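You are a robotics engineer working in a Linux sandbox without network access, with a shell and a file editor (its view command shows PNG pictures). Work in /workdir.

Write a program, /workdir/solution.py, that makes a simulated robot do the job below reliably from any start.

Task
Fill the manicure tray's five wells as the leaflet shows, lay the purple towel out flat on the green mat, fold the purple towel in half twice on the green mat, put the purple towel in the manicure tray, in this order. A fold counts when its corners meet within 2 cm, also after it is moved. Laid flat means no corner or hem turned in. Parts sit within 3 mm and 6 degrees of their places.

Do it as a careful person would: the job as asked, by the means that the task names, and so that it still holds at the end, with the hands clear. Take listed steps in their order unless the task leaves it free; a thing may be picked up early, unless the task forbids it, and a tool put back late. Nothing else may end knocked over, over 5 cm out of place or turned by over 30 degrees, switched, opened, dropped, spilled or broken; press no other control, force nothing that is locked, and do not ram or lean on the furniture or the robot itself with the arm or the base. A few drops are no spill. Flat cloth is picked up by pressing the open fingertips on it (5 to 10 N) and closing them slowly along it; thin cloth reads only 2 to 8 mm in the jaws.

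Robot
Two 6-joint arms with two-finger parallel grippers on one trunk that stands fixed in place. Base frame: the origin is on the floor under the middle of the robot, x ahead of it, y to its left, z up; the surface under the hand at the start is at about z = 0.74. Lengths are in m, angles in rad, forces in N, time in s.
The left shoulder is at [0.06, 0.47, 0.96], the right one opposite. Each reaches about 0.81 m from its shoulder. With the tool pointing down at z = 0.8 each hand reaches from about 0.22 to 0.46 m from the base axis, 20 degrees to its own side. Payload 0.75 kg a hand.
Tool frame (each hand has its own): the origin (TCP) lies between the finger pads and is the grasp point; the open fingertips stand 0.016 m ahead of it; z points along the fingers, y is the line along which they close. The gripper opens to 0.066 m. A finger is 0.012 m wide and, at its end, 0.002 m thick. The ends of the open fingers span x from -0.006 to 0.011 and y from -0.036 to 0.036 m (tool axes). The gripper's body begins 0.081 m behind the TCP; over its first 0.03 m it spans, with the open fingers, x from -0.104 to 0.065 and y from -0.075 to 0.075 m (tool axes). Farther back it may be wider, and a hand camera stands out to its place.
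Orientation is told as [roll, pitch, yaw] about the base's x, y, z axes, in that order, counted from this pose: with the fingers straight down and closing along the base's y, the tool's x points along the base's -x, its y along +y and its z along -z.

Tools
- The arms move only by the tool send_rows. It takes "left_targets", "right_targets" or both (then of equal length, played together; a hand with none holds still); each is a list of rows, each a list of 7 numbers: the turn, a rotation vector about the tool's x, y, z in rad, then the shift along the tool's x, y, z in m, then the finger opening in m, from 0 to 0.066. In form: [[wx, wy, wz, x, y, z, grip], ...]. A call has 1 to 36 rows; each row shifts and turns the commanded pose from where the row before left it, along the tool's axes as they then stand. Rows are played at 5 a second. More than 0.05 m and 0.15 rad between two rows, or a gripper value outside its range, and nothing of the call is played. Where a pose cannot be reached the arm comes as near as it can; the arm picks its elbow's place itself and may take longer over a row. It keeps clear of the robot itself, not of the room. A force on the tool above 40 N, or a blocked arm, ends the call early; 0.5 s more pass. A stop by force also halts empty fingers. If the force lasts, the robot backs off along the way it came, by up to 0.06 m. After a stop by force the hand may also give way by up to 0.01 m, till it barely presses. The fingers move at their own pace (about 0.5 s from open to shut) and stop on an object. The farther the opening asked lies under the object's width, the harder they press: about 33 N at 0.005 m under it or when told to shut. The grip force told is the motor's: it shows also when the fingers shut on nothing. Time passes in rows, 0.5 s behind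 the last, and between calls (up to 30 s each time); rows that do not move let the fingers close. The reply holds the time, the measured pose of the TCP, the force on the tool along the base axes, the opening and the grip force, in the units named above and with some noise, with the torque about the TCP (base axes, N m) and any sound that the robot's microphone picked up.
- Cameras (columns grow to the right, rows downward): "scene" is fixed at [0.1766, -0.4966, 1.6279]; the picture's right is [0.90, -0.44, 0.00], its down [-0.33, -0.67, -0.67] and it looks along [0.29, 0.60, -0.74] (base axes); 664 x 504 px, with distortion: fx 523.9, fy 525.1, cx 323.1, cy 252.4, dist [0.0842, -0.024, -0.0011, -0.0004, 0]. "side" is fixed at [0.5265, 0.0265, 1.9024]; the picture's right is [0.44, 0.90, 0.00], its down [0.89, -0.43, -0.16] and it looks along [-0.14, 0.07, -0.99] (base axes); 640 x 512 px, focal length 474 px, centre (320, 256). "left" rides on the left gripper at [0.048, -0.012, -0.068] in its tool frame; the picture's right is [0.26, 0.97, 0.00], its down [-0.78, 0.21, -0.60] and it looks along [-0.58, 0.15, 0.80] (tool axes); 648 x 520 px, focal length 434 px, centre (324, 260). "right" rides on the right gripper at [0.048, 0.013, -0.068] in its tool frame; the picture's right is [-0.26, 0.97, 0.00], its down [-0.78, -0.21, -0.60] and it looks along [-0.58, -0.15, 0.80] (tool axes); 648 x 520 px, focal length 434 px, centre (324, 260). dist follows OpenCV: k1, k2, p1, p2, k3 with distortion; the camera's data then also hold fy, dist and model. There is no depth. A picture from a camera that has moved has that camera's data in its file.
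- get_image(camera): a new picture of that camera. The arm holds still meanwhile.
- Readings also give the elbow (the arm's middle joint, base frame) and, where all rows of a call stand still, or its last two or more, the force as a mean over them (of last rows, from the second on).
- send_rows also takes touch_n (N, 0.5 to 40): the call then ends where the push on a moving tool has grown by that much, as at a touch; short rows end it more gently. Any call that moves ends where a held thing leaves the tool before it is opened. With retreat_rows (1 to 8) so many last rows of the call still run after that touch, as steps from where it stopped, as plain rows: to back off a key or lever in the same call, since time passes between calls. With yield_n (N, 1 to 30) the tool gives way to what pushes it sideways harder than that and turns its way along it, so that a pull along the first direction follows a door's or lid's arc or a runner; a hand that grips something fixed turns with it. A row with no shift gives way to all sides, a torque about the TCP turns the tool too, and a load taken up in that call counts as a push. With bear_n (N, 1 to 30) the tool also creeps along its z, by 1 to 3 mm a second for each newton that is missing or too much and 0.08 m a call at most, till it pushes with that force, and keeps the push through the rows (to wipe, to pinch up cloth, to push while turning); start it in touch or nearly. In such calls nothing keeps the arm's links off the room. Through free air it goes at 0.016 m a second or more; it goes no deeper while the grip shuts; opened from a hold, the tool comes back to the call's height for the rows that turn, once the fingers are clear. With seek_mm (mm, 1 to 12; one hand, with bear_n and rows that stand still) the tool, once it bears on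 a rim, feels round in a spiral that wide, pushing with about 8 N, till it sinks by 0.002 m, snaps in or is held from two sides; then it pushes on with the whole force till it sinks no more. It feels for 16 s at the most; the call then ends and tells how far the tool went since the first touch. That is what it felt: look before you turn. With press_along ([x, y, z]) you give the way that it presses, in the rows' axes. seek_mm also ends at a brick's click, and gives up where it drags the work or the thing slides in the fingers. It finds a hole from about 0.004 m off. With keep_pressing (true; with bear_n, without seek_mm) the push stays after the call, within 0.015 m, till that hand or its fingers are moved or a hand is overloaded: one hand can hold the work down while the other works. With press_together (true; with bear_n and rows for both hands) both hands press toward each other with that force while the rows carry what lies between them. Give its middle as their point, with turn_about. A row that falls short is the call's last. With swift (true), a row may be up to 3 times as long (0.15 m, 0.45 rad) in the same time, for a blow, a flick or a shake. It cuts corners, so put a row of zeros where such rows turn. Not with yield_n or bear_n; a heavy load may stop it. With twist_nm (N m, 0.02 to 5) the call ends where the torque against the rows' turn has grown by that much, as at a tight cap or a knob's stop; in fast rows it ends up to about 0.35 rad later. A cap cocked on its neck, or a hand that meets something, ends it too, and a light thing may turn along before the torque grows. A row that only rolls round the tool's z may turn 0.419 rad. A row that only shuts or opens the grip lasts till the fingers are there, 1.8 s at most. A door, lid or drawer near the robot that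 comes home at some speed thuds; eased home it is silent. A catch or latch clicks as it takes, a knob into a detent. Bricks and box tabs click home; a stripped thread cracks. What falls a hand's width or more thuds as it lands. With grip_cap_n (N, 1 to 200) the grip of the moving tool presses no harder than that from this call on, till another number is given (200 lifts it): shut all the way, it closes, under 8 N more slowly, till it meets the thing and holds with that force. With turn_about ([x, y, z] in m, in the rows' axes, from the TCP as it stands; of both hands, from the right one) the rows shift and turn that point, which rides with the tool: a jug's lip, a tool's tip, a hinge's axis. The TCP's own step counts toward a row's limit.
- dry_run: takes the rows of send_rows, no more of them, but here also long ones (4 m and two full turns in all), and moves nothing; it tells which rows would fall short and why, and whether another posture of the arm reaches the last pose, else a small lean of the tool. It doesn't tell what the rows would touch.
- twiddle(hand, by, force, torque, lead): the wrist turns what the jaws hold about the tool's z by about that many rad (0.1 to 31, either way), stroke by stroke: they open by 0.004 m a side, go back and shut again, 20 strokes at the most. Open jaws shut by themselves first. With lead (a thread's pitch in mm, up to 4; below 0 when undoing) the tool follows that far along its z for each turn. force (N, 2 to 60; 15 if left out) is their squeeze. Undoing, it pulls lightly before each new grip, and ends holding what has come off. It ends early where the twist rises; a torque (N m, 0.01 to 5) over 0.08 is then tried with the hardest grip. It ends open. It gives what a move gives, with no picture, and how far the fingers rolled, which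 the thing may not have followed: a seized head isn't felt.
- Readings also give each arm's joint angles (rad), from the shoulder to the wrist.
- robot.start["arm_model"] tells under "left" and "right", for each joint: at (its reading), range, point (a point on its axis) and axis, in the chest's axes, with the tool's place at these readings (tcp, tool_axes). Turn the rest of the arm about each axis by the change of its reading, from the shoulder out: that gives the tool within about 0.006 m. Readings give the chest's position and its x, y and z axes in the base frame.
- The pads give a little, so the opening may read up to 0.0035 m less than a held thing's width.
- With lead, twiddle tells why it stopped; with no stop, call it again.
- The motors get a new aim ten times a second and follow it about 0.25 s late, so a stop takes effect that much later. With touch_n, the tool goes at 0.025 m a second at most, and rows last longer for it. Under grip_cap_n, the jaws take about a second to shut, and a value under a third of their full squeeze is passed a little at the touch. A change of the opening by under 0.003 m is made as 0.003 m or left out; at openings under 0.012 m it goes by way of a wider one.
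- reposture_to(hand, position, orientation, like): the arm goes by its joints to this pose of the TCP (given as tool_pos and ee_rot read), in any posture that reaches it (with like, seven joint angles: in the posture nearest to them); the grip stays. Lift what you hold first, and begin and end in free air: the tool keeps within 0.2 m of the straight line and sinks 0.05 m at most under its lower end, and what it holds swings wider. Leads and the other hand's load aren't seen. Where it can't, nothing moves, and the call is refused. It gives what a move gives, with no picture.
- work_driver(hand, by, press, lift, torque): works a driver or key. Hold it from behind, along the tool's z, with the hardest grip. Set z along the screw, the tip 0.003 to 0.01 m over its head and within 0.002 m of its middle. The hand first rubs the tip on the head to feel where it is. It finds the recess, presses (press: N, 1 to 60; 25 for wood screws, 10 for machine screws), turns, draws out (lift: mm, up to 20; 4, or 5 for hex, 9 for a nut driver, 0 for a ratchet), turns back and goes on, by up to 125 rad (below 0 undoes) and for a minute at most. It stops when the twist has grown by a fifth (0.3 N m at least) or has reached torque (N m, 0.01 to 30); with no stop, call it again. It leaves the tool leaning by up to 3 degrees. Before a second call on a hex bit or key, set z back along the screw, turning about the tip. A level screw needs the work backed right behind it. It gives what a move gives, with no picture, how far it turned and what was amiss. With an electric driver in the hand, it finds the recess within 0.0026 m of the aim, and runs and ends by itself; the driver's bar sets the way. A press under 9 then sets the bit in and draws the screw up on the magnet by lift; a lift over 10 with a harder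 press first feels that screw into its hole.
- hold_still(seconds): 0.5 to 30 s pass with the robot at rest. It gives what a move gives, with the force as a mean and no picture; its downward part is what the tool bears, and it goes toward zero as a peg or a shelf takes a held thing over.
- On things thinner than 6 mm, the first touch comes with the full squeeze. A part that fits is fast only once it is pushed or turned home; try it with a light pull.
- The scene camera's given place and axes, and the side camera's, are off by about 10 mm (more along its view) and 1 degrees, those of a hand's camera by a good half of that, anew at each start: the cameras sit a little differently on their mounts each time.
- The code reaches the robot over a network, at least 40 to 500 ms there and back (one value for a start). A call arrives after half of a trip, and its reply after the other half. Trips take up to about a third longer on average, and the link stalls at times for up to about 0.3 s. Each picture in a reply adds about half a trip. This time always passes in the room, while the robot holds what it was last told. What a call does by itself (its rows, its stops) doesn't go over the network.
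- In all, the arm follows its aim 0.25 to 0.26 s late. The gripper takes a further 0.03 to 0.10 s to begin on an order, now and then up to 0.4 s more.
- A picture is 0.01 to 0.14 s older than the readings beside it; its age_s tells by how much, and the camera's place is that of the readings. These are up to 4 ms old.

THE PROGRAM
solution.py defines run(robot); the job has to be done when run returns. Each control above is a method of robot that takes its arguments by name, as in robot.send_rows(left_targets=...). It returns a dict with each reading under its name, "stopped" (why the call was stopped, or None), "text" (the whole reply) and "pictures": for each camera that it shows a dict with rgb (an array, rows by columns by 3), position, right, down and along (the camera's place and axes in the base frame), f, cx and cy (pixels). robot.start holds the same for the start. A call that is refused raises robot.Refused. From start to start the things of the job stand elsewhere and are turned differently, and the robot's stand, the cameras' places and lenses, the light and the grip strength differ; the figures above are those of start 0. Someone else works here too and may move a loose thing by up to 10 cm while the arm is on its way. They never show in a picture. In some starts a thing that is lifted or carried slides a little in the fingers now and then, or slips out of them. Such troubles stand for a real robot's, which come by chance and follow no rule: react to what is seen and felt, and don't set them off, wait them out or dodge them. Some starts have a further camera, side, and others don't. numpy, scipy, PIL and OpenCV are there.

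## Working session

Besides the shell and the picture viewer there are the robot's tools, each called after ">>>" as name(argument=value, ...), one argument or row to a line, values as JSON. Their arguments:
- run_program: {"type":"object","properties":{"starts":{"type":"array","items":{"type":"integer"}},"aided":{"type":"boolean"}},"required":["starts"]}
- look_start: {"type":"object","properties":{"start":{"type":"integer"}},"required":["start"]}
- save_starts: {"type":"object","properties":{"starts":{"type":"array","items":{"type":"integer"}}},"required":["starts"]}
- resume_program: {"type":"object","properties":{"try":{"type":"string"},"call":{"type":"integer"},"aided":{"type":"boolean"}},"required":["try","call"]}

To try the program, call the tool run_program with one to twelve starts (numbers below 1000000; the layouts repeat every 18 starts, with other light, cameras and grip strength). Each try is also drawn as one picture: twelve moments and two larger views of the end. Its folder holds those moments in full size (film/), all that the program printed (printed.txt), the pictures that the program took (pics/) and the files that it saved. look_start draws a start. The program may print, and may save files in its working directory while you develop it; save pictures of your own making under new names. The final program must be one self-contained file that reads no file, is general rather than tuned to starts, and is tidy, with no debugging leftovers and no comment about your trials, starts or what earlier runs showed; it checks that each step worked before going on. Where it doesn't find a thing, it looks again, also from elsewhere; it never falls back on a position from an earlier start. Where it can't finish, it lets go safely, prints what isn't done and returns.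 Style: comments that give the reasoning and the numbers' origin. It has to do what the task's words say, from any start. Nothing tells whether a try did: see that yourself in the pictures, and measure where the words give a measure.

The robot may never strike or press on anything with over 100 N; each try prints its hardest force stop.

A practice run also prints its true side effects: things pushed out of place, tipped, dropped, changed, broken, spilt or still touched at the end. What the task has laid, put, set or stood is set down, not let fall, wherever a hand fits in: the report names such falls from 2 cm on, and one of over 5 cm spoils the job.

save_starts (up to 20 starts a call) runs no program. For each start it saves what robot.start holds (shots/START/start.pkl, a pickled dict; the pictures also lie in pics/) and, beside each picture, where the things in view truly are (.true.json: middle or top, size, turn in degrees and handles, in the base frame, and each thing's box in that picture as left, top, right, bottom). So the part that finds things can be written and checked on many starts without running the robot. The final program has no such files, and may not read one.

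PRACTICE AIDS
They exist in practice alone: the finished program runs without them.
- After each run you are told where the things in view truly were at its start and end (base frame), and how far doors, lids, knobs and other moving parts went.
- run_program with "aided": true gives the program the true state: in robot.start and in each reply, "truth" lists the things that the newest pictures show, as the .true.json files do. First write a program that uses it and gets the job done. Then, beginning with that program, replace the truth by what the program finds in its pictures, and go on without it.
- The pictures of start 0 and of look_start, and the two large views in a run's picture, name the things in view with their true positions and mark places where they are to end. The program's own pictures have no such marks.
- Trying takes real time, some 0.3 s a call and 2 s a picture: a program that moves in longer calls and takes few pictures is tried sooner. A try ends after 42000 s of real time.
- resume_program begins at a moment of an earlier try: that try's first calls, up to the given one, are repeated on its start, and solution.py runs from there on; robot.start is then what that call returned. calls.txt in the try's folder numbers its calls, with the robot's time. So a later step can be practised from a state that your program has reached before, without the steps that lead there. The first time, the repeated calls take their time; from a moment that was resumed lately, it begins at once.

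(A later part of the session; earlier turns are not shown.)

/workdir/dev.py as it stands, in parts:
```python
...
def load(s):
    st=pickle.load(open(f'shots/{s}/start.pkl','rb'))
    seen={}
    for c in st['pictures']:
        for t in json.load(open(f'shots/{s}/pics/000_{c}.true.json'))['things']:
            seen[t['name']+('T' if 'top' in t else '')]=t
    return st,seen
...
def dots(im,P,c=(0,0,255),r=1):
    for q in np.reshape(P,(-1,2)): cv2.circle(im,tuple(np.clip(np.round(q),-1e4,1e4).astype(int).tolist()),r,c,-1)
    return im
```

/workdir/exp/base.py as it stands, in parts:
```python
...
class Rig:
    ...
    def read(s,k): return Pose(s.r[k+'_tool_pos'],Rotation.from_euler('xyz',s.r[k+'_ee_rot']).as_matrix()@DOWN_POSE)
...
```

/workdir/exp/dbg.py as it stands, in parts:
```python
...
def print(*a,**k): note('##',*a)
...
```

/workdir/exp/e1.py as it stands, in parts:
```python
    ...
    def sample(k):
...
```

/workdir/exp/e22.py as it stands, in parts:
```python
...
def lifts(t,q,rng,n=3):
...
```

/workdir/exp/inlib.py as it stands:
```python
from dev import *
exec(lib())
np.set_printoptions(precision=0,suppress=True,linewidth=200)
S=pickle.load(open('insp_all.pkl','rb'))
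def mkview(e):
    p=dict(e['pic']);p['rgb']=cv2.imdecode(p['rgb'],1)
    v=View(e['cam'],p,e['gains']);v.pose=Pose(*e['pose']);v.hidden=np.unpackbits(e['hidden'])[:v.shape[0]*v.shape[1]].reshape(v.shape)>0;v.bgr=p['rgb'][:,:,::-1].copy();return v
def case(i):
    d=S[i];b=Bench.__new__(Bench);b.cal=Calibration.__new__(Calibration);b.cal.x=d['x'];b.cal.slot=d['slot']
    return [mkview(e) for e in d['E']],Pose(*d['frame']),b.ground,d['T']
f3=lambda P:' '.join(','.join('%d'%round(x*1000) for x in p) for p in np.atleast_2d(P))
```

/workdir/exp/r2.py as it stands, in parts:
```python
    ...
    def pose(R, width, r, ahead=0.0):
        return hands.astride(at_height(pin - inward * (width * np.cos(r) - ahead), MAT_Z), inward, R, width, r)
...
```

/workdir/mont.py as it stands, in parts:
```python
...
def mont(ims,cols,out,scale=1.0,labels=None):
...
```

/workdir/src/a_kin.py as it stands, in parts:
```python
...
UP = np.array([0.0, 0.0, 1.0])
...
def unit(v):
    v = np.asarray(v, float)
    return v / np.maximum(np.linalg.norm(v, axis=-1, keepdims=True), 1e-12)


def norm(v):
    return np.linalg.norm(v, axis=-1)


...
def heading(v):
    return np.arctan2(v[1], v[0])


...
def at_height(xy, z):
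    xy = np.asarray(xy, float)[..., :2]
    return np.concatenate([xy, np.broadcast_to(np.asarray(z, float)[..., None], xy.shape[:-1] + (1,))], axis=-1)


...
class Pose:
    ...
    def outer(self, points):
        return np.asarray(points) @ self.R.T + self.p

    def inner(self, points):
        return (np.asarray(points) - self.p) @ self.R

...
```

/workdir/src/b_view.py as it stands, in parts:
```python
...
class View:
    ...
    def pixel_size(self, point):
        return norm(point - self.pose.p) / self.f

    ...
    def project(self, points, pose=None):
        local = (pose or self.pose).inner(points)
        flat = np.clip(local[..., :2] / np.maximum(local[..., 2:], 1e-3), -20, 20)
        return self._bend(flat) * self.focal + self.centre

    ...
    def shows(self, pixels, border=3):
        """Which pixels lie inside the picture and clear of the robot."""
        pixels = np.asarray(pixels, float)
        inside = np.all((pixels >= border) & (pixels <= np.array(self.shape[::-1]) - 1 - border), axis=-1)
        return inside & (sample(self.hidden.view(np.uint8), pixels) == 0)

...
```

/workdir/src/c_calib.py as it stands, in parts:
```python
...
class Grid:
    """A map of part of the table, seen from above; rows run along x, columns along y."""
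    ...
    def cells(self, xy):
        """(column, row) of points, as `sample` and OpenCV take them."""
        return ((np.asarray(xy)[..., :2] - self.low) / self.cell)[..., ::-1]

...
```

View /workdir/v/m.png

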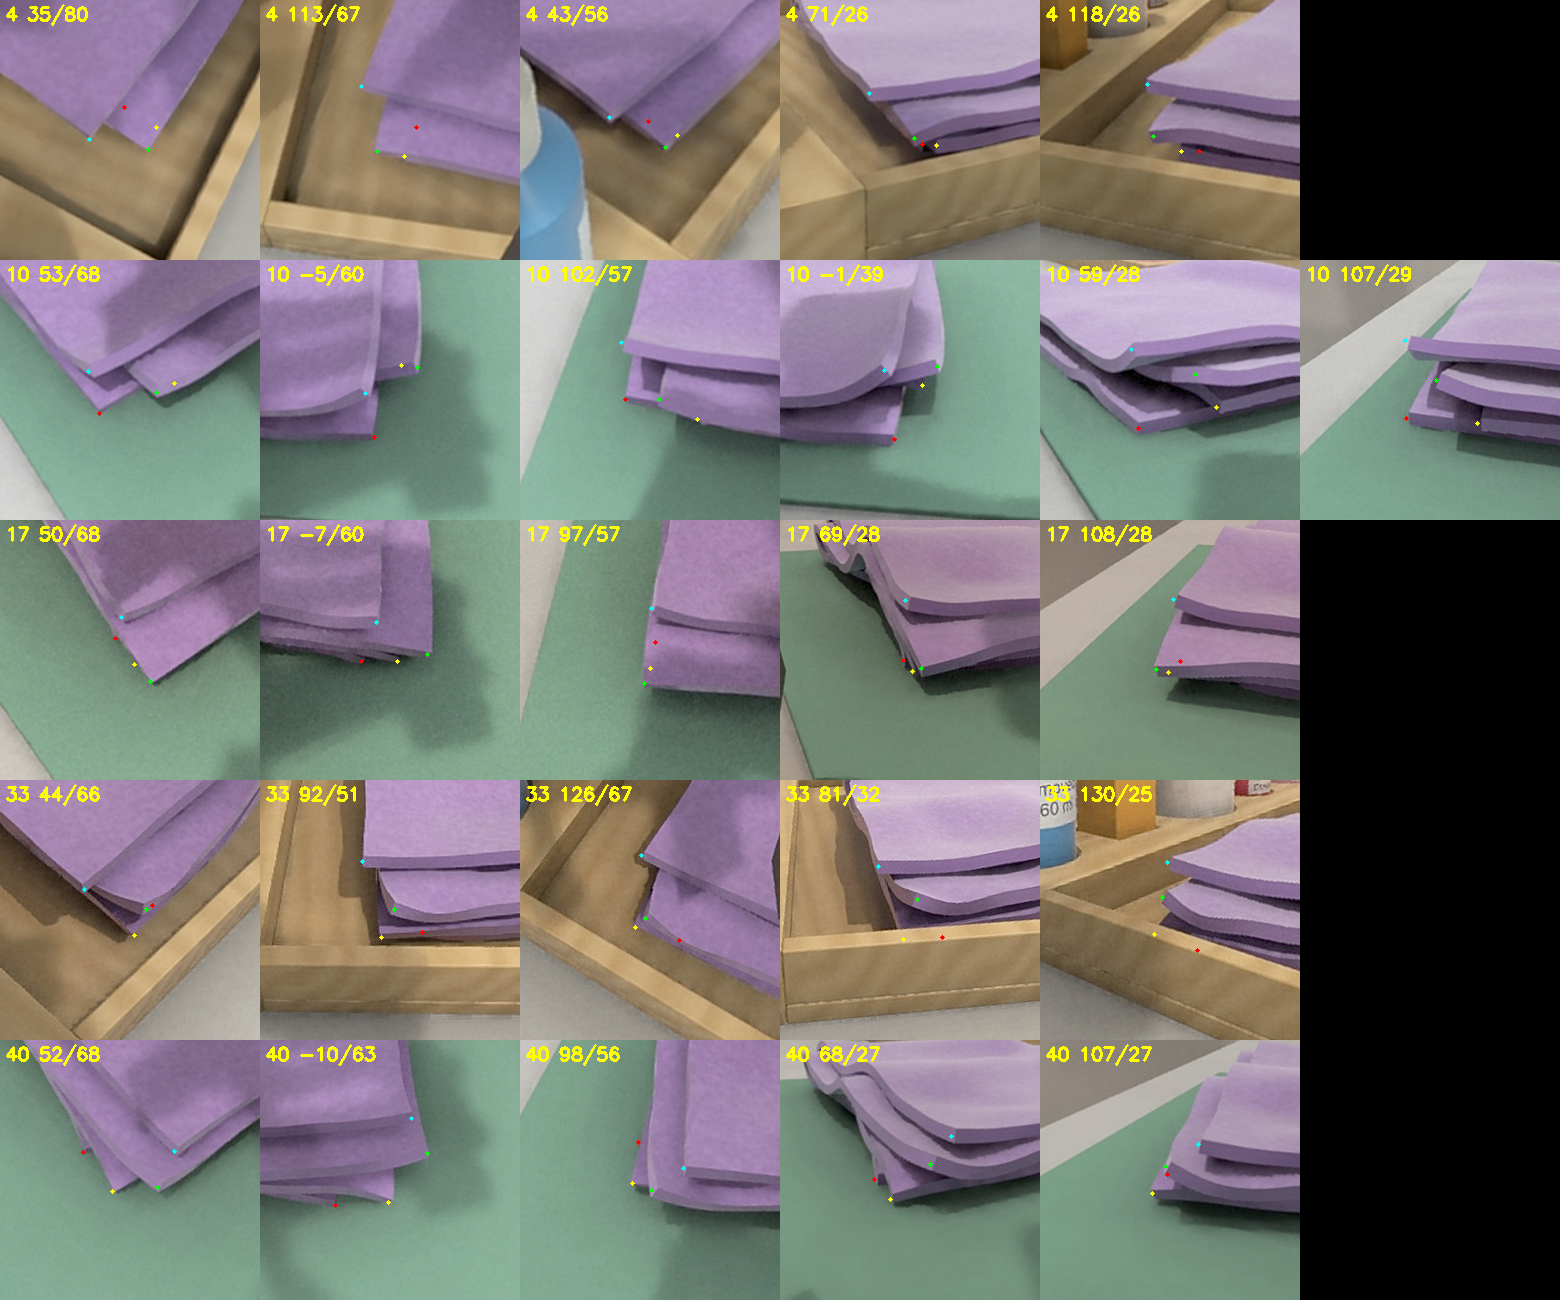

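```bash
cd /workdir && cat > exp/in6.py <<'E'
exec(open('exp/inlib.py').read())
ims=[];lab=[]
for i in range(len(S)):
    vs,fr,g,T=case(i)
    G=Grid((-0.02, -0.02), (0.07, 0.07), 0.0005);spots=G.xy
    floor = g(fr.outer([0.04, 0.04, 0.0]))[2]
    points, votes = at_height(fr.outer(at_height(spots, 0.0)), floor + 0.0015), []
    for view in vs:
        pixels, rays = view.project(points), view.pose.p - points
        seen = view.shows(pixels) & (np.abs(g(points + rays * 0.016 / rays[..., 2:])[..., 2] - floor) < 0.003)
        votes.append(seen * np.sign(sample(view.rgb, pixels) @ [0.0, -1.05, 1.0]))
    votes=np.array(votes);n=(votes<0).sum(0)
    im=np.dstack([np.where(n==0,255,np.clip(150-25*n,0,255))]*3).astype(np.uint8)
    for k,q in enumerate(G.cells(T[:,:2])): dots(im,q,[(0,0,255),(0,200,255),(0,200,0),(255,200,0)][k],2)
    ims.append(im);lab.append('%d%s'%(i,'T' if fr.p[1]>.3 else ''))
mont(ims,9,'v/m.png',1,lab)
E
python3 - < exp/in6.py
```

```text
(no output)
```

View /workdir/v/m.png

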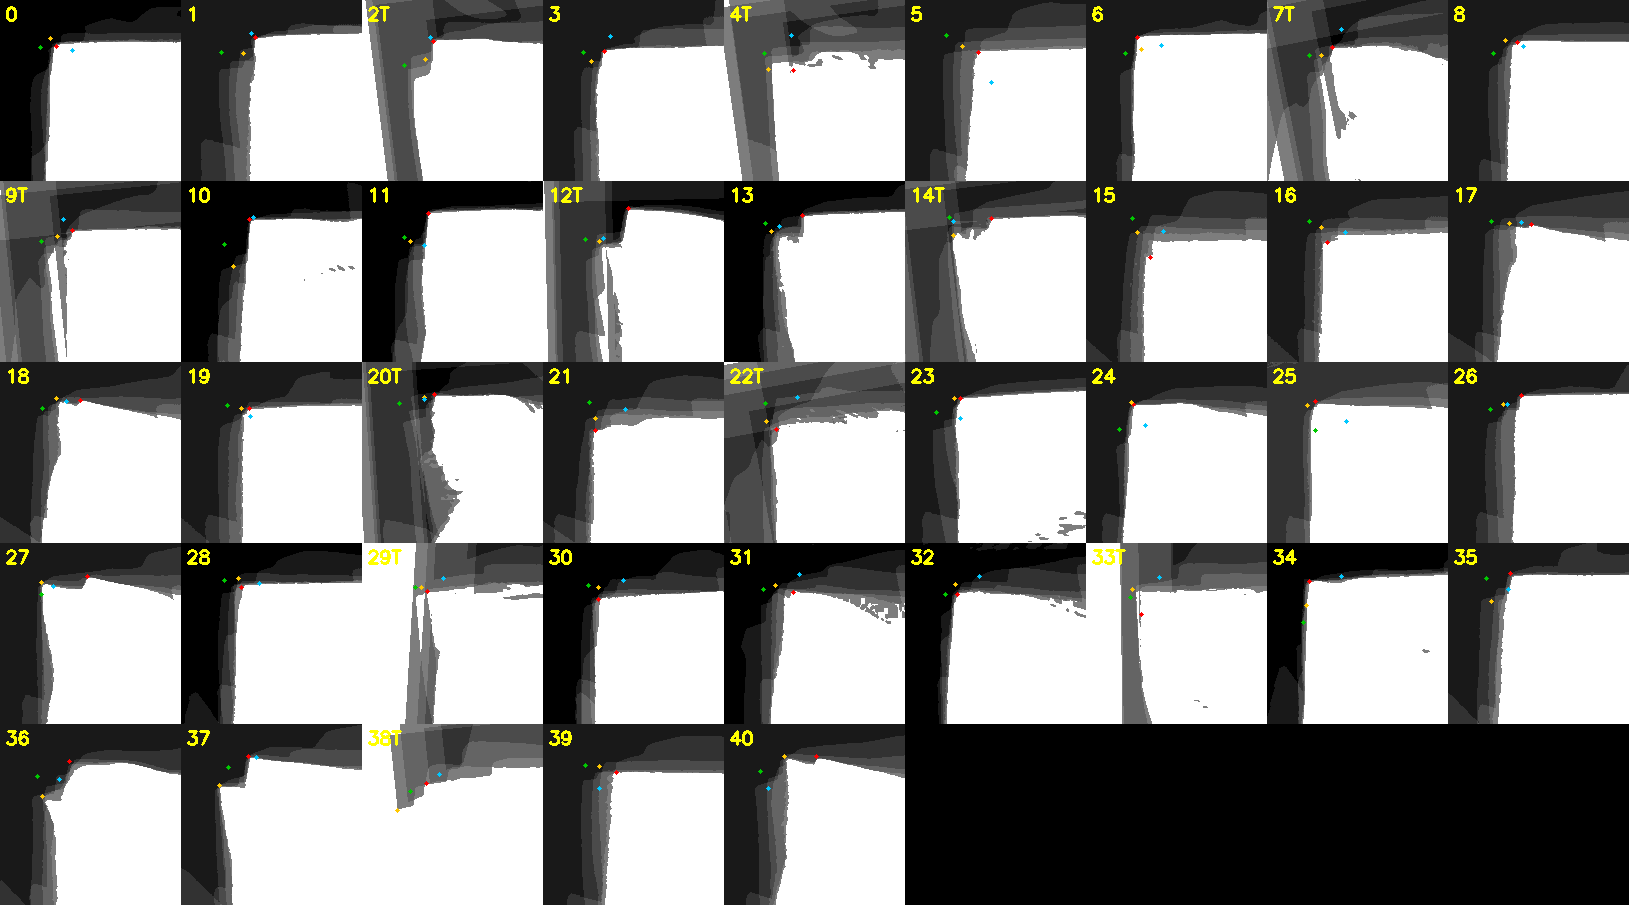

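```bash
cd /workdir && cat exp/mc.py; cat exp/lf2.py; cat exp/ta.py; grep -h "RESULT" runs/100_start78/notes.txt | head -24
```

```text
import re,glob,os,numpy as np,pickle,itertools
np.set_printoptions(precision=1,suppress=True,linewidth=200)
R=[];F=[];H=[];dur={}
for d in sorted(glob.glob('runs/091*')):
    L=open(d+'/notes.txt').read().split('\n');last=None
    for i,l in enumerate(L):
        if 'CKPT' in l:
            t=int(l.split()[1][:-1])
            if last: dur.setdefault(last[0],[]).append(t-last[1])
            last=(l.split()[-1],t)
        if 'footprint' in l and '|' in l and l.split('|')[1].strip(): C=np.array([c.split(',') for c in l.split('|')[1].split()[:4]],int)
        if 'RESULT hand' in l: hand=int(l.split()[-1]);flat=C;st=1
        if 'RESULT slant' in l: sl=float(l.split()[-1])
        if '   shut' in l and l.count('nip')==2 and last[0]=='fold_lengthwise': N=sorted([np.array(x.split(),int) for x in re.findall(r'nip\[(.*?)\]',l)],key=lambda p:p[1])
        if 'RESULT fold1' in l:
            A,B=[np.array(l.split()[k].split(','),int) for k in (6,8)];o=flat[np.argsort(flat[:,1])]
            R.append([hand,sl,N[0][0]-o[:2,0].mean(),*A,N[1][0]-o[2:,0].mean(),*B,o[:,0].mean()])
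        if 'RESULT fold2' in l: F.append(np.array([c.split(',') for c in l.split('|')[1].split()],int)[:,:2]);H.append((hand,sl))
R=np.array(R);F=np.array(F,float);F-=F[:,1:2];H=np.array(H)
print({k:(len(v),int(np.median(v))) for k,v in dur.items()})
for h in (1,-1):
    m=R[:,0]==h;print(h,m.sum(),R[m].mean(0),R[m].std(0),'slopes',np.polyfit(R[m,2],R[m,3],1),np.polyfit(R[m,5],R[m,6],1),np.corrcoef(R[m,2],R[m,3])[0,1].round(2),np.corrcoef(R[m,5],R[m,6])[0,1].round(2),'x',np.corrcoef(R[m,8],R[m,3])[0,1].round(2),np.corrcoef(R[m,8],R[m,6])[0,1].round(2))
    print('   ',F[H[:,0]==h].mean(0).ravel(),F[H[:,0]==h].std(0).ravel())
D=np.array([r['after']-r['before'] for f in glob.glob('runs/091*/lifts.pkl') for r in pickle.load(open(f,'rb')) if 'after' in r]);D-=D[:,1:2];D=D[np.abs(D).max((1,2))<25]
def sp(X): return np.linalg.norm(X[...,None,:]-X[...,None,:,:],axis=-1).max((-1,-2))
rng=np.random.default_rng(0);FF=np.repeat(F,6,0);FF=FF+rng.normal(0,1,FF.shape)
for a,shear in itertools.product((0,-5),(1,0.3)):
    out=[]
    for dx,dy in itertools.product(range(-6,9,2),range(-4,7,2)):
        X=FF+np.array([[a,0],[0,0],[dx,dy],[dx+a,dy]]);Y=X[:,None]+D-(1-shear)*D.mean(0)
        out.append((round(((sp(X)<18.5)[:,None]&(sp(Y)<18.5)).mean(),2),round((sp(X)<18.5).mean(),2),dx,dy))
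    print(a,shear,np.array(max(out))*[100,100,1,1],np.array([o for o in out if o[2:]==(0,0)][0][:2])*100)
import pickle,glob,numpy as np
from scipy.spatial.distance import pdist
f=lambda P:' '.join(','.join('%d'%round(x) for x in p) for p in np.atleast_2d(P))
for r in sorted(glob.glob('runs/100_*/lifts.pkl')):
    for d in pickle.load(open(r,'rb')):
        if 'down' not in d: continue
        b=d['before'];s='%s %s L%.2f B%d %s'%(r[14:16],'T' if d['stow'] else 'm',d['P']['LEAN'],d['P']['BULGE']*1000,'i%d'%d['i'])
        s+=' down '+f(d['down']['D'][:,:2])+' z%d'%d['down']['z']
        if 'up' in d: s+=' | upz '+f(d['up']['D'][:,2])+' w%.1f'%d['up']['w']
        if 'after' in d:
            a=d['after'];
            c=(a-a[1])-(b-b[1]);c2=(a-a[1])[:,::-1]-(b-b[1]);c=c if abs(c).sum()<abs(c2).sum() else c2
            s+=' | ch '+f(c[[0,2,3]])+' | %d>%d'%(pdist(b).max(),pdist(a).max())+' land '+f(d['land'])
        if 'sides' in d: s+=' s '+f(d['sides'])+' g '+f(d['gap'])
        print(s,d.get('err','')[:22])
import re,glob,numpy as np
MX=dict(zip(range(18),'nmffmmnnmmmfmnfnmn'))
R=[]
for f in sorted(glob.glob('runs/100_*/notes.txt')):
    s=int(re.search(r'start(\d+)',f)[1]);P=None;ob=None;W=[]
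    for l in open(f):
        if 'RESULT F' in l: P=l.split('RESULT F')[1].split();W=[]
        if 'oblong' in l: ob=re.sub(r'\.\d*','',l.split('oblong')[1].strip())
        if P and re.search(r'\]\s+(up|hung) l',l): W+=re.findall(r'w([\d.]+)',l)
        m=re.search(r'(v\d+)\] RESULT fold1 A (\S+) B (\S+)',l)
        if m: R.append((P,MX[s%18],s,m[1],m[2],m[3],ob,' '.join(W)));P=None
for r in sorted(R): print(*r[0],*r[1:])
[443 781s v153] RESULT F 0.0 0.022 0.012
[443 781s v153] RESULT hand -1
[464 829s v157] RESULT fold1 A 12,7 B 9,7 | 11,7,6 -1,0,12 -2,395,12 7,402,6 | 146,7 146,391 0,399 turn 0
[499 898s v162] RESULT fold2 A 12,7 B 7,16 B-A -9,2 SPREAD 21 | 18,12,6 6,5,12 -1,3,20 6,18,32 | 155,3 151,199 4,204 turn 2
[510 920s v164] RESULT slid A 12,7 B 7,16 B-A -10,2 SPREAD 21 | 18,12,6 6,6,11 -2,3,20 5,19,32 | 155,2 152,198 4,207 turn 2
[520 944s v169] RESULT      measured 18.4
[520 944s v169] RESULT P 0.5 0.015
[639 1197s v195] RESULT F 0.0 0.022 0.0
[639 1197s v195] RESULT hand +1
[659 1244s v199] RESULT fold1 A 7,3 B 9,2 | 6,2,6 -1,-1,10 -1,395,12 8,397,6 | 143,3 143,392 0,395 turn -0
[693 1310s v204] RESULT fold2 A 7,3 B 6,17 B-A -4,1 SPREAD 18 | 11,8,6 4,5,10 1,-1,15 6,16,30 | 151,4 153,195 -2,204 turn 2
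[704 1331s v206] RESULT slid A 7,3 B 6,18 B-A -4,2 SPREAD 19 | 10,10,6 3,7,10 0,1,15 6,19,30 | 151,0 151,199 0,206 turn 2
[714 1356s v211] RESULT      measured 18.8
[714 1356s v211] RESULT P 0.25 0.0
[746 1419s v219] RESULT even A 1,11 B 1,15 B-A -1,-7 SPREAD 20 | 1,22,6 1,11,7 0,1,12 1,16,28 | 145,-3 147,195 -2,188 turn -2
[756 1440s v224] RESULT      measured 15.3
[756 1440s v224] RESULT P 0.25 0.0
[788 1503s v232] RESULT even A 1,12 B -3,12 B-A 3,-7 SPREAD 19 | -1,20,6 -2,8,8 3,1,10 0,13,27 | 148,-6 147,194 1,188 turn -5
[798 1524s v237] RESULT      measured 12.4
[798 1524s v237] RESULT P 0.5 0.015
[934 1813s v266] RESULT F 0.0 0.014 0.012
[934 1813s v266] RESULT hand +1
[954 1864s v270] RESULT fold1 A 0,3 B 11,6 | 0,3,6 0,0,11 -1,393,9 10,399,6 | 142,8 143,389 0,396 turn -1
[988 1930s v275] RESULT fold2 A 0,4 B 4,13 B-A 1,-4 SPREAD 14 | 3,15,6 3,11,11 2,3,23 6,16,29 | 148,8 150,200 -2,206 turn 2
```

```bash
cd /workdir && cat > exp/mc2lib.py <<'E'
import re,glob,os,numpy as np,pickle,itertools
np.set_printoptions(precision=1,suppress=True,linewidth=200)
F=[];G=[]
for d in sorted(glob.glob('runs/091*')+glob.glob('runs/100_*')):
    g=None
    for l in open(d+'/notes.txt'):
        if 'RESULT slant' in l: g=('91',l.split()[-1])
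        if 'RESULT F' in l: g=('100',)+tuple(l.split('RESULT F')[1].split()[:1])
        if 'RESULT fold2' in l: F.append(np.array([c.split(',') for c in l.split('|')[1].split()],int)[:,:2]);G.append(str(g))
F=np.array(F,float);F-=F[:,1:2];G=np.array(G)
D=[];DG=[]
for f in glob.glob('runs/091*/lifts.pkl')+glob.glob('runs/100*/lifts.pkl'):
    for r in pickle.load(open(f,'rb')):
        if 'after' in r:
            a,b=r['after'],r['before'];c=(a-a[1])-(b-b[1]);c2=(a-a[1])[:,::-1]-(b-b[1]);c=c if abs(c).sum()<abs(c2).sum() else c2
            if abs(c).max()<25: D.append(c);DG.append(f[5:8]+('T' if r.get('stow') else 'm')+str(min(r.get('i',0),1)))
D=np.array(D);DG=np.array(DG)
def sp(X): return np.nanmax(np.linalg.norm(X[...,None,:]-X[...,None,:,:],axis=-1),(-1,-2))
E
cat > exp/mc2.py <<'E'
exec(open('exp/mc2lib.py').read())
for g in sorted(set(G)): print(g,(G==g).sum(),np.median(F[G==g],0).ravel(),F[G==g].std(0).ravel(),(sp(F[G==g])<20).mean().round(2))
for g in sorted(set(DG)): print(g,(DG==g).sum(),D[DG==g].mean(0).ravel(),D[DG==g].std(0).ravel())
E
python3 - < exp/mc2.py
```

```text
('100', '-0.008') 14 [-10.    6.    0.    0.   -1.   -6.   -8.5   7.5] [ 8.9  5.   0.   0.   6.9  7.5 10.1  6.1] 0.57
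('100', '0.0') 15 [ 5.  5.  0.  0. -2. -7.  2. 10.] [8.6 4.8 0.  0.  6.  5.9 7.4 6.3] 0.6
('91', '0.1') 9 [ 5.  1.  0.  0.  6. -5.  9. 10.] [5.3 2.4 0.  0.  5.5 2.8 5.3 2.7] 0.67
('91', '0.22') 24 [ 6.   4.5  0.   0.  -2.  -3.   2.  13.5] [5.1 4.4 0.  0.  5.8 6.  5.9 4.6] 0.67
091T1 2 [ 1.1  2.6  0.   0.  -5.4  0.8 -6.2 -2.6] [0.5 0.8 0.  0.  1.2 1.  0.2 3.1]
091m0 12 [ 0.8  4.6  0.   0.  -0.7 -0.7 -4.6 -3.3] [4.8 3.9 0.  0.  3.  2.2 2.5 2.5]
091m1 13 [ 0.   2.5  0.   0.  -2.8  1.6 -4.5  0.7] [4.1 3.  0.  0.  2.4 3.2 2.  2.8]
100T0 9 [-0.7  3.3  0.   0.  -0.9 -0.  -6.  -2.1] [2.6 3.  0.  0.  2.9 3.  3.3 2.7]
100T1 2 [ 4.4  1.8  0.   0.  -0.8  2.9 -3.1  2. ] [3.4 1.7 0.  0.  0.2 1.2 1.5 0.2]
100m0 6 [-2.1  6.7  0.   0.   4.1  0.   0.2 -1. ] [2.8 4.8 0.  0.  2.5 3.8 2.9 4.6]
100m1 4 [ 0.5 -0.8  0.   0.   2.1  5.2 -1.4  5.5] [2.  4.2 0.  0.  2.3 3.6 2.9 6. ]
```

```bash
cd /workdir && cat > exp/mc3lib.py <<'E'
exec(open('exp/mc2lib.py').read())
rng=np.random.default_rng(0);N=20000
Rs=np.concatenate([F[G==g]-np.median(F[G==g],0) for g in set(G)])
base=np.array([[5.5,5],[0,0],[-2,-4.5],[2,12.]])
X0=base+Rs[rng.integers(len(Rs),size=N)]*rng.choice([-1,1],N)[:,None,None]*.95+rng.normal(0,1,(N,4,2))
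D0=D[np.array([g[-1]=='0' for g in DG])].mean(0);DD=D-D.mean(0)
L0=D0+DD[rng.integers(len(D),size=N)]*rng.choice([-1,1],N)[:,None,None]*.95+rng.normal(0,.7,(N,4,2))
NZ=rng.normal(0,.7,(2,N,5,2));U=rng.random((2,N,4));HN=rng.normal(0,1.2,(2,N))
def observe(X,k,cot):
    """found corners (nan if unseen), silhouette tip"""
    vis=np.ones((N,4),bool)
    for i in range(3):
        for j in range(i+1,4): vis[:,i]&=(X[:,i]-X[:,j]).min(1)<(-.5 if j==i+1 else 1.5*(j-i-1))
    vis&=U[k]<[.9,.9,.95,.97]
    O=np.where(vis[...,None],X,np.nan)
    d=np.linalg.norm((X[:,0]-X[:,1]).clip(0),axis=1);h=(np.interp(d,[0,6,10,14,17],[5.5,5,3.5,1.5,0])+HN[k]).clip(0)
    app=X[:,1]+h[:,None]*cot
    tip=np.where((app.sum(1)<X[:,0].sum(1))[:,None],app,X[:,0])
    notch=(app.sum(1)<X[:,0].sum(1))&((X[:,0]-app).min(1)<-2.5)
    return np.concatenate([O,tip[:,None]],1)+NZ[k],notch
def make(s,dx,dy,sl=0):
    X=X0+np.array([[s,sl],[0,0],[dx,dy],[dx+s,dy-sl]]);return X,X+L0
def mir(X): return np.linalg.norm(X-np.roll(X,1,1),axis=2).max(1)
def score(acc,X,Y,n=24):
    p=acc.mean();ok=(sp(X)<20)&(sp(Y)<20);ok2=(mir(X)<20)&(mir(Y)<20)
    return np.array([(1-(1-p*.8)**n)*ok[acc].mean(),p,ok[acc].mean(),ok2[acc].mean(),ok.mean()])*100
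E
cat > exp/mc3.py <<'E'
exec(open('exp/mc3lib.py').read())
for cotT in ([.9,2.],[.7,1.2]):
  out=[]
  for s,dx,dy in itertools.product((0,-3,-6,-9),(0,3,6),(0,2,4,6)):
    X,Y=make(s,dx,dy);(OX,nx),(OY,ny)=observe(X,0,[1.1,2]),observe(Y,1,cotT)
    OX[nx,0]=X[nx,0];OY[ny,0]=Y[ny,0];mx,my=sp(OX),sp(OY)
    for m1,m2 in ((18.5,18.5),(18.5,17)):
        out.append((*score((mx<m1)&(my<m2)&~np.isnan(OX[:,3,0]+OY[:,3,0]),X,Y),s,dx,dy,m1,m2))
  print(np.array(sorted(out)[::-1][:8]));print(np.array(out[:2]))
E
python3 - < exp/mc3.py
```

```text
[[87.4 20.9 88.5 94.8 30.4 -6.   6.   4.  18.5 18.5]
 [86.5 22.2 87.3 94.1 31.  -6.   3.   4.  18.5 18.5]
 [86.  16.3 89.1 94.9 25.4 -9.   6.   4.  18.5 18.5]
 [85.9 23.9 86.4 94.3 31.9 -6.   6.   2.  18.5 18.5]
 [85.7 17.  88.4 95.1 26.  -6.   3.   6.  18.5 18.5]
 [85.7 16.4 88.7 94.8 30.4 -6.   6.   4.  18.5 17. ]
 [85.7 16.1 88.9 95.2 25.6 -6.   6.   6.  18.5 18.5]
 [85.5 17.1 88.  94.5 31.  -6.   3.   4.  18.5 17. ]]
[[66.6 30.5 66.6 87.  29.4  0.   0.   0.  18.5 18.5]
 [66.8 26.1 67.1 87.3 29.4  0.   0.   0.  18.5 17. ]]
[[87.5 21.1 88.5 94.8 30.4 -6.   6.   4.  18.5 18.5]
 [86.3 22.3 87.  93.9 31.  -6.   3.   4.  18.5 18.5]
 [86.  16.3 89.1 94.8 25.4 -9.   6.   4.  18.5 18.5]
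 [85.6 16.5 88.6 94.7 30.4 -6.   6.   4.  18.5 17. ]
 [85.5 24.1 86.  94.3 31.9 -6.   6.   2.  18.5 18.5]
 [85.4 16.2 88.6 95.1 25.6 -6.   6.   6.  18.5 18.5]
 [85.4 17.1 88.  94.9 26.  -6.   3.   6.  18.5 18.5]
 [85.2 17.3 87.7 94.4 31.  -6.   3.   4.  18.5 17. ]]
[[65.8 31.3 65.8 87.  29.4  0.   0.   0.  18.5 18.5]
 [66.3 26.9 66.5 87.5 29.4  0.   0.   0.  18.5 17. ]]
```

```bash
cd /workdir && cat > exp/mc4.py <<'E'
exec(open('exp/mc3lib.py').read())
import collections
from scipy.spatial import cKDTree
X,Y=make(-6,5,3);(OX,nx),(OY,ny)=observe(X,0,[1.1,2]),observe(Y,1,[.8,1.8])
OX[nx,0]=X[nx,0];OY[ny,0]=Y[ny,0];mx,my=sp(OX),sp(OY)
acc=(mx<18.5)&(my<18.5)&~np.isnan(OX[:,3,0]+OY[:,3,0])
for nm,T,O in(('mat',X,OX),('tray',Y,OY)):
    bad=acc&(sp(T)>=20);C=collections.Counter()
    for t,o in zip(T[bad],O[bad]):
        d=np.linalg.norm(t[:,None]-t,axis=2);C[(tuple(int(i) for i in np.unravel_index(d.argmax(),(4,4))),''.join('-' if np.isnan(v) else 'v' for v in o[:4,0]))]+=1
    print(nm,bad.sum(),acc.sum(),C.most_common(8))
    print(collections.Counter(''.join('-' if np.isnan(v) else 'v' for v in o[:4,0]) for o in O[acc]).most_common())
    a,b=T[:,0]-T[:,1],T[:,3]-T[:,2];print((a-b)[acc].mean(0),(a-b)[acc].std(0),(a+b)[acc].mean(0),(a+b)[acc].std(0))
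def rule(O,px,py,hid):
    O=O.copy();one=np.isnan(O[:,1,0])^np.isnan(O[:,2,0]);none=np.isnan(O[:,1,0])&np.isnan(O[:,2,0])
    mid=np.where(np.isnan(O[:,1]),O[:,2],O[:,1]);ph=np.where(one[:,None],mid+[px,py],np.nan)
    over=(O[:,4]-np.nanmin(O[:,1:4],1)).min(1).clip(0)
    O[:,4]+=hid*over[:,None]
    return np.where(none|np.isnan(O[:,3,0]),99,sp(np.concatenate([O,ph[:,None]],1)))
import warnings;warnings.simplefilter('ignore')
out=[]
for px,py,hid,m1,m2 in itertools.product((0,3,6,9),(0,3),(0,.3,.6),(18.5,19.5),(18.5,19.2)):
    out.append((*score((rule(OX,px,py,hid)<m1)&(rule(OY,px,py,hid)<m2),X,Y),px,py,hid,m1,m2))
print(np.array(sorted(out)[::-1][:12]));print(np.array(out[:4]))
out=[]
for s,dx,dy,sl in itertools.product((-3,-5,-7),(2,4,6,8),(0,2,4),(-2,0,2)):
    X,Y=make(s,dx,dy,sl);(OX,nx),(OY,ny)=observe(X,0,[1.1,2]),observe(Y,1,[.8,1.8]);OX[nx,0]=X[nx,0];OY[ny,0]=Y[ny,0]
    out.append((*score((rule(OX,6,3,.3)<18.5)&(rule(OY,6,3,.3)<18.5),X,Y),s,dx,dy,sl))
print(np.array(sorted(out)[::-1][:12]))
E
python3 - < exp/mc4.py
```

```text
mat 153 4665 [(((0, 2), '--vv'), 65), (((1, 3), 'v-vv'), 14), (((1, 3), '--vv'), 13), (((0, 1), '-vvv'), 11), (((2, 3), '---v'), 9), (((0, 2), '---v'), 8), (((2, 3), '-v-v'), 6), (((1, 3), '-vvv'), 4)]
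[('-vvv', 1599), ('vvvv', 1425), ('--vv', 811), ('v-vv', 529), ('-v-v', 103), ('vv-v', 101), ('---v', 61), ('v--v', 36)]
[-0.4 -7.1] [5.5 5.8] [-0.2 18.6] [7.5 5.3]
tray 557 4665 [(((0, 2), '--vv'), 189), (((0, 2), '-vvv'), 162), (((0, 1), '-vvv'), 50), (((1, 3), 'v-vv'), 25), (((0, 3), '-vvv'), 19), (((0, 2), '---v'), 19), (((0, 2), 'vv-v'), 18), (((0, 2), '-v-v'), 16)]
[('-vvv', 1749), ('vvvv', 1155), ('--vv', 821), ('v-vv', 526), ('-v-v', 155), ('vv-v', 131), ('v--v', 67), ('---v', 61)]
[ 4.1 -0.5] [6.9 6.9] [-4.  20.1] [8.2 6.5]
[[88.6 21.5 89.6 95.2 32.3  3.   0.   0.6 18.5 19.2]
 [88.5 19.4 90.1 95.4 32.3  3.   0.   0.6 18.5 18.5]
 [88.5 19.5 90.  95.5 32.3  6.   0.   0.6 18.5 19.2]
 [88.3 21.5 89.3 94.9 32.3  6.   3.   0.6 18.5 19.2]
 [88.3 20.6 89.5 95.2 32.3  0.   0.   0.6 18.5 18.5]
 [88.3 20.6 89.5 95.2 32.3  0.   3.   0.6 18.5 18.5]
 [88.3 20.4 89.5 95.2 32.3  3.   3.   0.6 18.5 18.5]
 [88.3 19.4 89.9 95.3 32.3  6.   3.   0.6 18.5 18.5]
 [88.2 22.6 89.  94.8 32.3  3.   3.   0.6 18.5 19.2]
 [88.2 22.8 88.9 94.9 32.3  0.   0.   0.6 18.5 19.2]
 [88.2 22.7 88.9 94.9 32.3  0.   3.   0.6 18.5 19.2]
 [88.2 20.4 89.4 95.3 32.3  3.   0.   0.3 18.5 18.5]]
[[87.4 22.2 88.2 94.9 32.3  0.   0.   0.  18.5 18.5]
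 [87.2 24.3 87.7 94.6 32.3  0.   0.   0.  18.5 19.2]
 [85.9 25.4 86.2 93.8 32.3  0.   0.   0.  19.5 18.5]
 [85.4 27.9 85.6 93.4 32.3  0.   0.   0.  19.5 19.2]]
[[88.2 17.6 90.5 95.5 29.8 -7.   4.   4.   0. ]
 [87.9 17.3 90.5 95.7 28.9 -7.   6.   4.   0. ]
 [87.6 20.7 88.8 94.9 31.7 -5.   4.   4.   0. ]
 [87.5 20.  88.8 94.8 31.1 -5.   6.   4.   0. ]
 [86.9 20.2 88.1 94.6 31.4 -5.   2.   4.   0. ]
 [86.8 19.4 88.4 95.2 30.6 -7.   6.   2.   0. ]
 [86.8 15.7 90.4 95.7 26.9 -7.   8.   4.   0. ]
 [86.7 19.7 88.1 94.7 31.6 -7.   4.   2.   0. ]
 [86.7 17.4 89.1 94.3 29.4 -7.   2.   4.   0. ]
 [86.2 18.  88.4 95.2 28.2 -7.   8.   2.   0. ]
 [86.2 14.7 90.7 96.5 26.  -5.   4.   2.  -2. ]
 [86.1 14.3 91.1 96.7 25.3 -5.   6.   2.  -2. ]]
```

```bash
cd /workdir && python3 - <<'E'
import json,glob,re
for d in sorted(glob.glob('shots/*'),key=lambda s:int(s.split('/')[1]))[:18]:
    T={}
    for f in glob.glob(d+'/pics/*.true.json')+glob.glob(d+'/*.true.json'):
        j=json.load(open(f));j=j if isinstance(j,list) else j.get('things',j)
        for t in j: T[t['name']+('T' if 'top' in t else '')]=t
    t=T['manicure tray'];print(d,t['centre'],t['yaw'],T['green matT']['top'])
E
grep -n "COMPARTMENT\|TRAY_FLOOR\|^LANDMARKS\|Part(" src/[ce]_*.py; ls runs/100_start72 | head; python3 - <<'E'
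import cv2
im=cv2.imread('/workdir/start0/pics/000_side.png');cv2.imwrite('/workdir/v/m.png',cv2.resize(im,None,fx=1.5,fy=1.5))
E
```

```text
shots/0 [0.509, 0.556, 0.751] 1.0 [0.461, 0.17, 0.743]
shots/1 [0.589, 0.523, 0.751] -87.0 [0.511, 0.12, 0.743]
shots/2 [0.6, 0.46, 0.751] 2.0 [0.561, 0.07, 0.743]
shots/3 [0.649, 0.455, 0.751] 0.0 [0.561, 0.07, 0.743]
shots/4 [0.643, 0.522, 0.751] 1.0 [0.511, 0.12, 0.743]
shots/5 [0.559, 0.52, 0.751] -3.0 [0.511, 0.12, 0.743]
shots/6 [0.542, 0.47, 0.751] -5.0 [0.461, 0.07, 0.743]
shots/7 [0.541, 0.471, 0.751] -14.0 [0.461, 0.07, 0.743]
shots/8 [0.641, 0.512, 0.751] 1.0 [0.511, 0.12, 0.743]
shots/9 [0.643, 0.477, 0.751] 88.0 [0.511, 0.07, 0.743]
shots/10 [0.6, 0.519, 0.751] 5.0 [0.511, 0.12, 0.743]
shots/11 [0.605, 0.463, 0.751] 6.0 [0.561, 0.07, 0.743]
shots/12 [0.646, 0.513, 0.751] 93.0 [0.511, 0.12, 0.743]
shots/13 [0.521, 0.48, 0.751] -82.0 [0.461, 0.07, 0.743]
shots/14 [0.622, 0.486, 0.751] -1.0 [0.561, 0.07, 0.743]
shots/15 [0.522, 0.473, 0.751] 172.0 [0.461, 0.07, 0.743]
shots/16 [0.585, 0.473, 0.751] -15.0 [0.511, 0.07, 0.743]
shots/17 [0.526, 0.468, 0.751] 2.0 [0.461, 0.07, 0.743]
src/c_calib.py:9:LANDMARKS = {"mat": np.array([0.369, 0.469, 0.0022]), "tray": np.array([0.275, 0.255, 0.0217])}
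src/e_parts.py:8:COMPARTMENT = ((-0.130, -0.12), (0.068, 0.12))   # for the towel, in the tray's frame
src/e_parts.py:9:TRAY_FLOOR = 0.006                               # of that compartment
src/e_parts.py:58:PARTS = (Part("remover bottle", "blue", 99.8, REMOVER, 66, label=(28, 60, 1.325)),
src/e_parts.py:59:         Part("nail buffer", "orange", 49.3, ([(0, 12.2), (89.8, 12.2)],), 74, square=True),
src/e_parts.py:60:         Part("cream jar", "mint", -3.2, JAR, 38, painted=0),
src/e_parts.py:61:         Part("red polish", "red", -56.2, POLISH, 59, label=(14.5, 26, 0.79)),
src/e_parts.py:62:         Part("pink polish", "pink", -103.2, POLISH, 59, label=(14.5, 26, 0.78)))
calls.txt
ckpt_1007.pkl
ckpt_1029.pkl
ckpt_1065.pkl
ckpt_1085.pkl
ckpt_1156.pkl
ckpt_1179.pkl
ckpt_1201.pkl
ckpt_1236.pkl
ckpt_304.pkl
```

View /workdir/v/m.png

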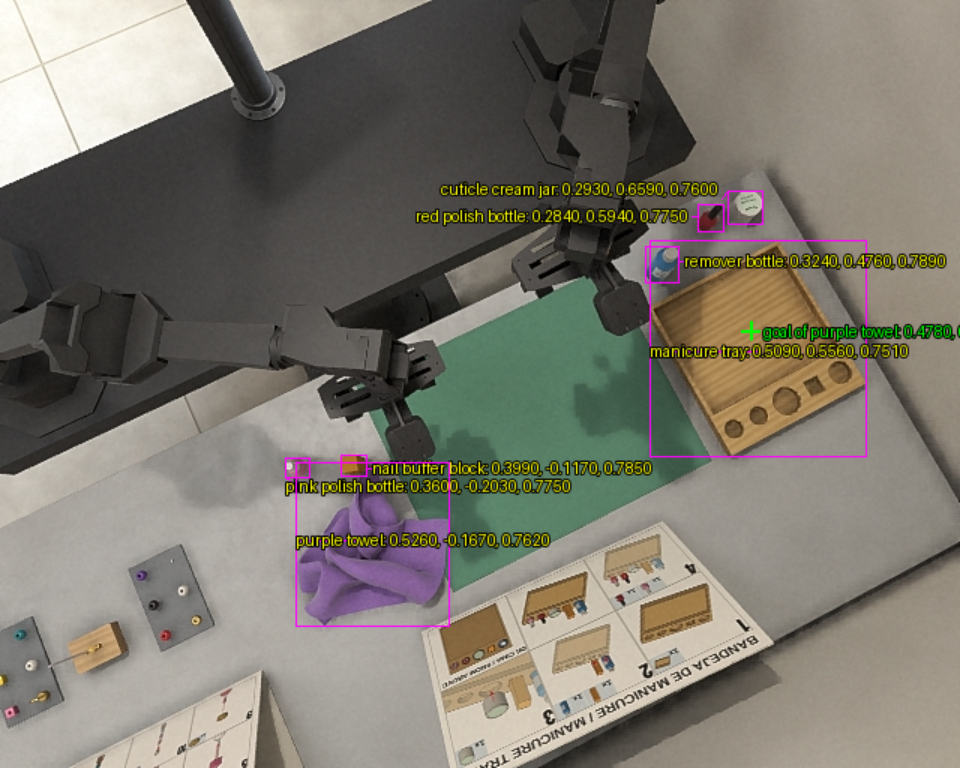

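```bash
cd /workdir && cat > exp/in7.py <<'E'
exec(open('exp/inlib.py').read())
ims=[];lab=[];H=.045;N=260
for i,j in [tuple(map(int,x.split(':'))) for x in os.environ['I'].split()]:
    vs,fr,g,T=case(i);W=fr.outer(T)
    v=vs[j];c=v.project(W.mean(0));s=N/2/(H/v.pixel_size(W.mean(0)));M=np.array([[s,0,N/2-s*c[0]],[0,s,N/2-s*c[1]]])
    up=v.project(W.mean(0)+UP*.01)-c;M=np.vstack([cv2.getRotationMatrix2D((N/2,N/2),np.degrees(np.arctan2(up[1],up[0]))+90,1)])@np.vstack([M,[0,0,1]])
    L=np.log(v.rgb+.01)
    for k,im in enumerate([(v.bgr/255.)**.7,np.dstack([.5+2*(L@[0,-1,1]-.05)]*3),np.dstack([.5+2*(L@[.5,-1,.5])]*3)]):
        im=cv2.warpAffine((255*im.clip(0,1)).astype(np.uint8),M,(N,N),flags=cv2.INTER_CUBIC)
        for k,q in enumerate(at_height(v.project(W),1)@M.T): dots(im,q,[(0,0,255),(0,255,255),(0,255,0),(255,255,0)][k],1)
        e=fr.inner(v.pose.p);ims.append(im);lab.append('%d %d/%d'%(i,np.degrees(heading(-e)),np.degrees(np.arcsin(unit(e+[0,0,.018])[2]))))
mont(ims,6,'v/m.png',1,lab)
E
I="4:3 20:4 20:5 22:3 14:3 7:3 31:3 31:5 29:3 13:3" python3 - < exp/in7.py
```

```text
(no output)
```

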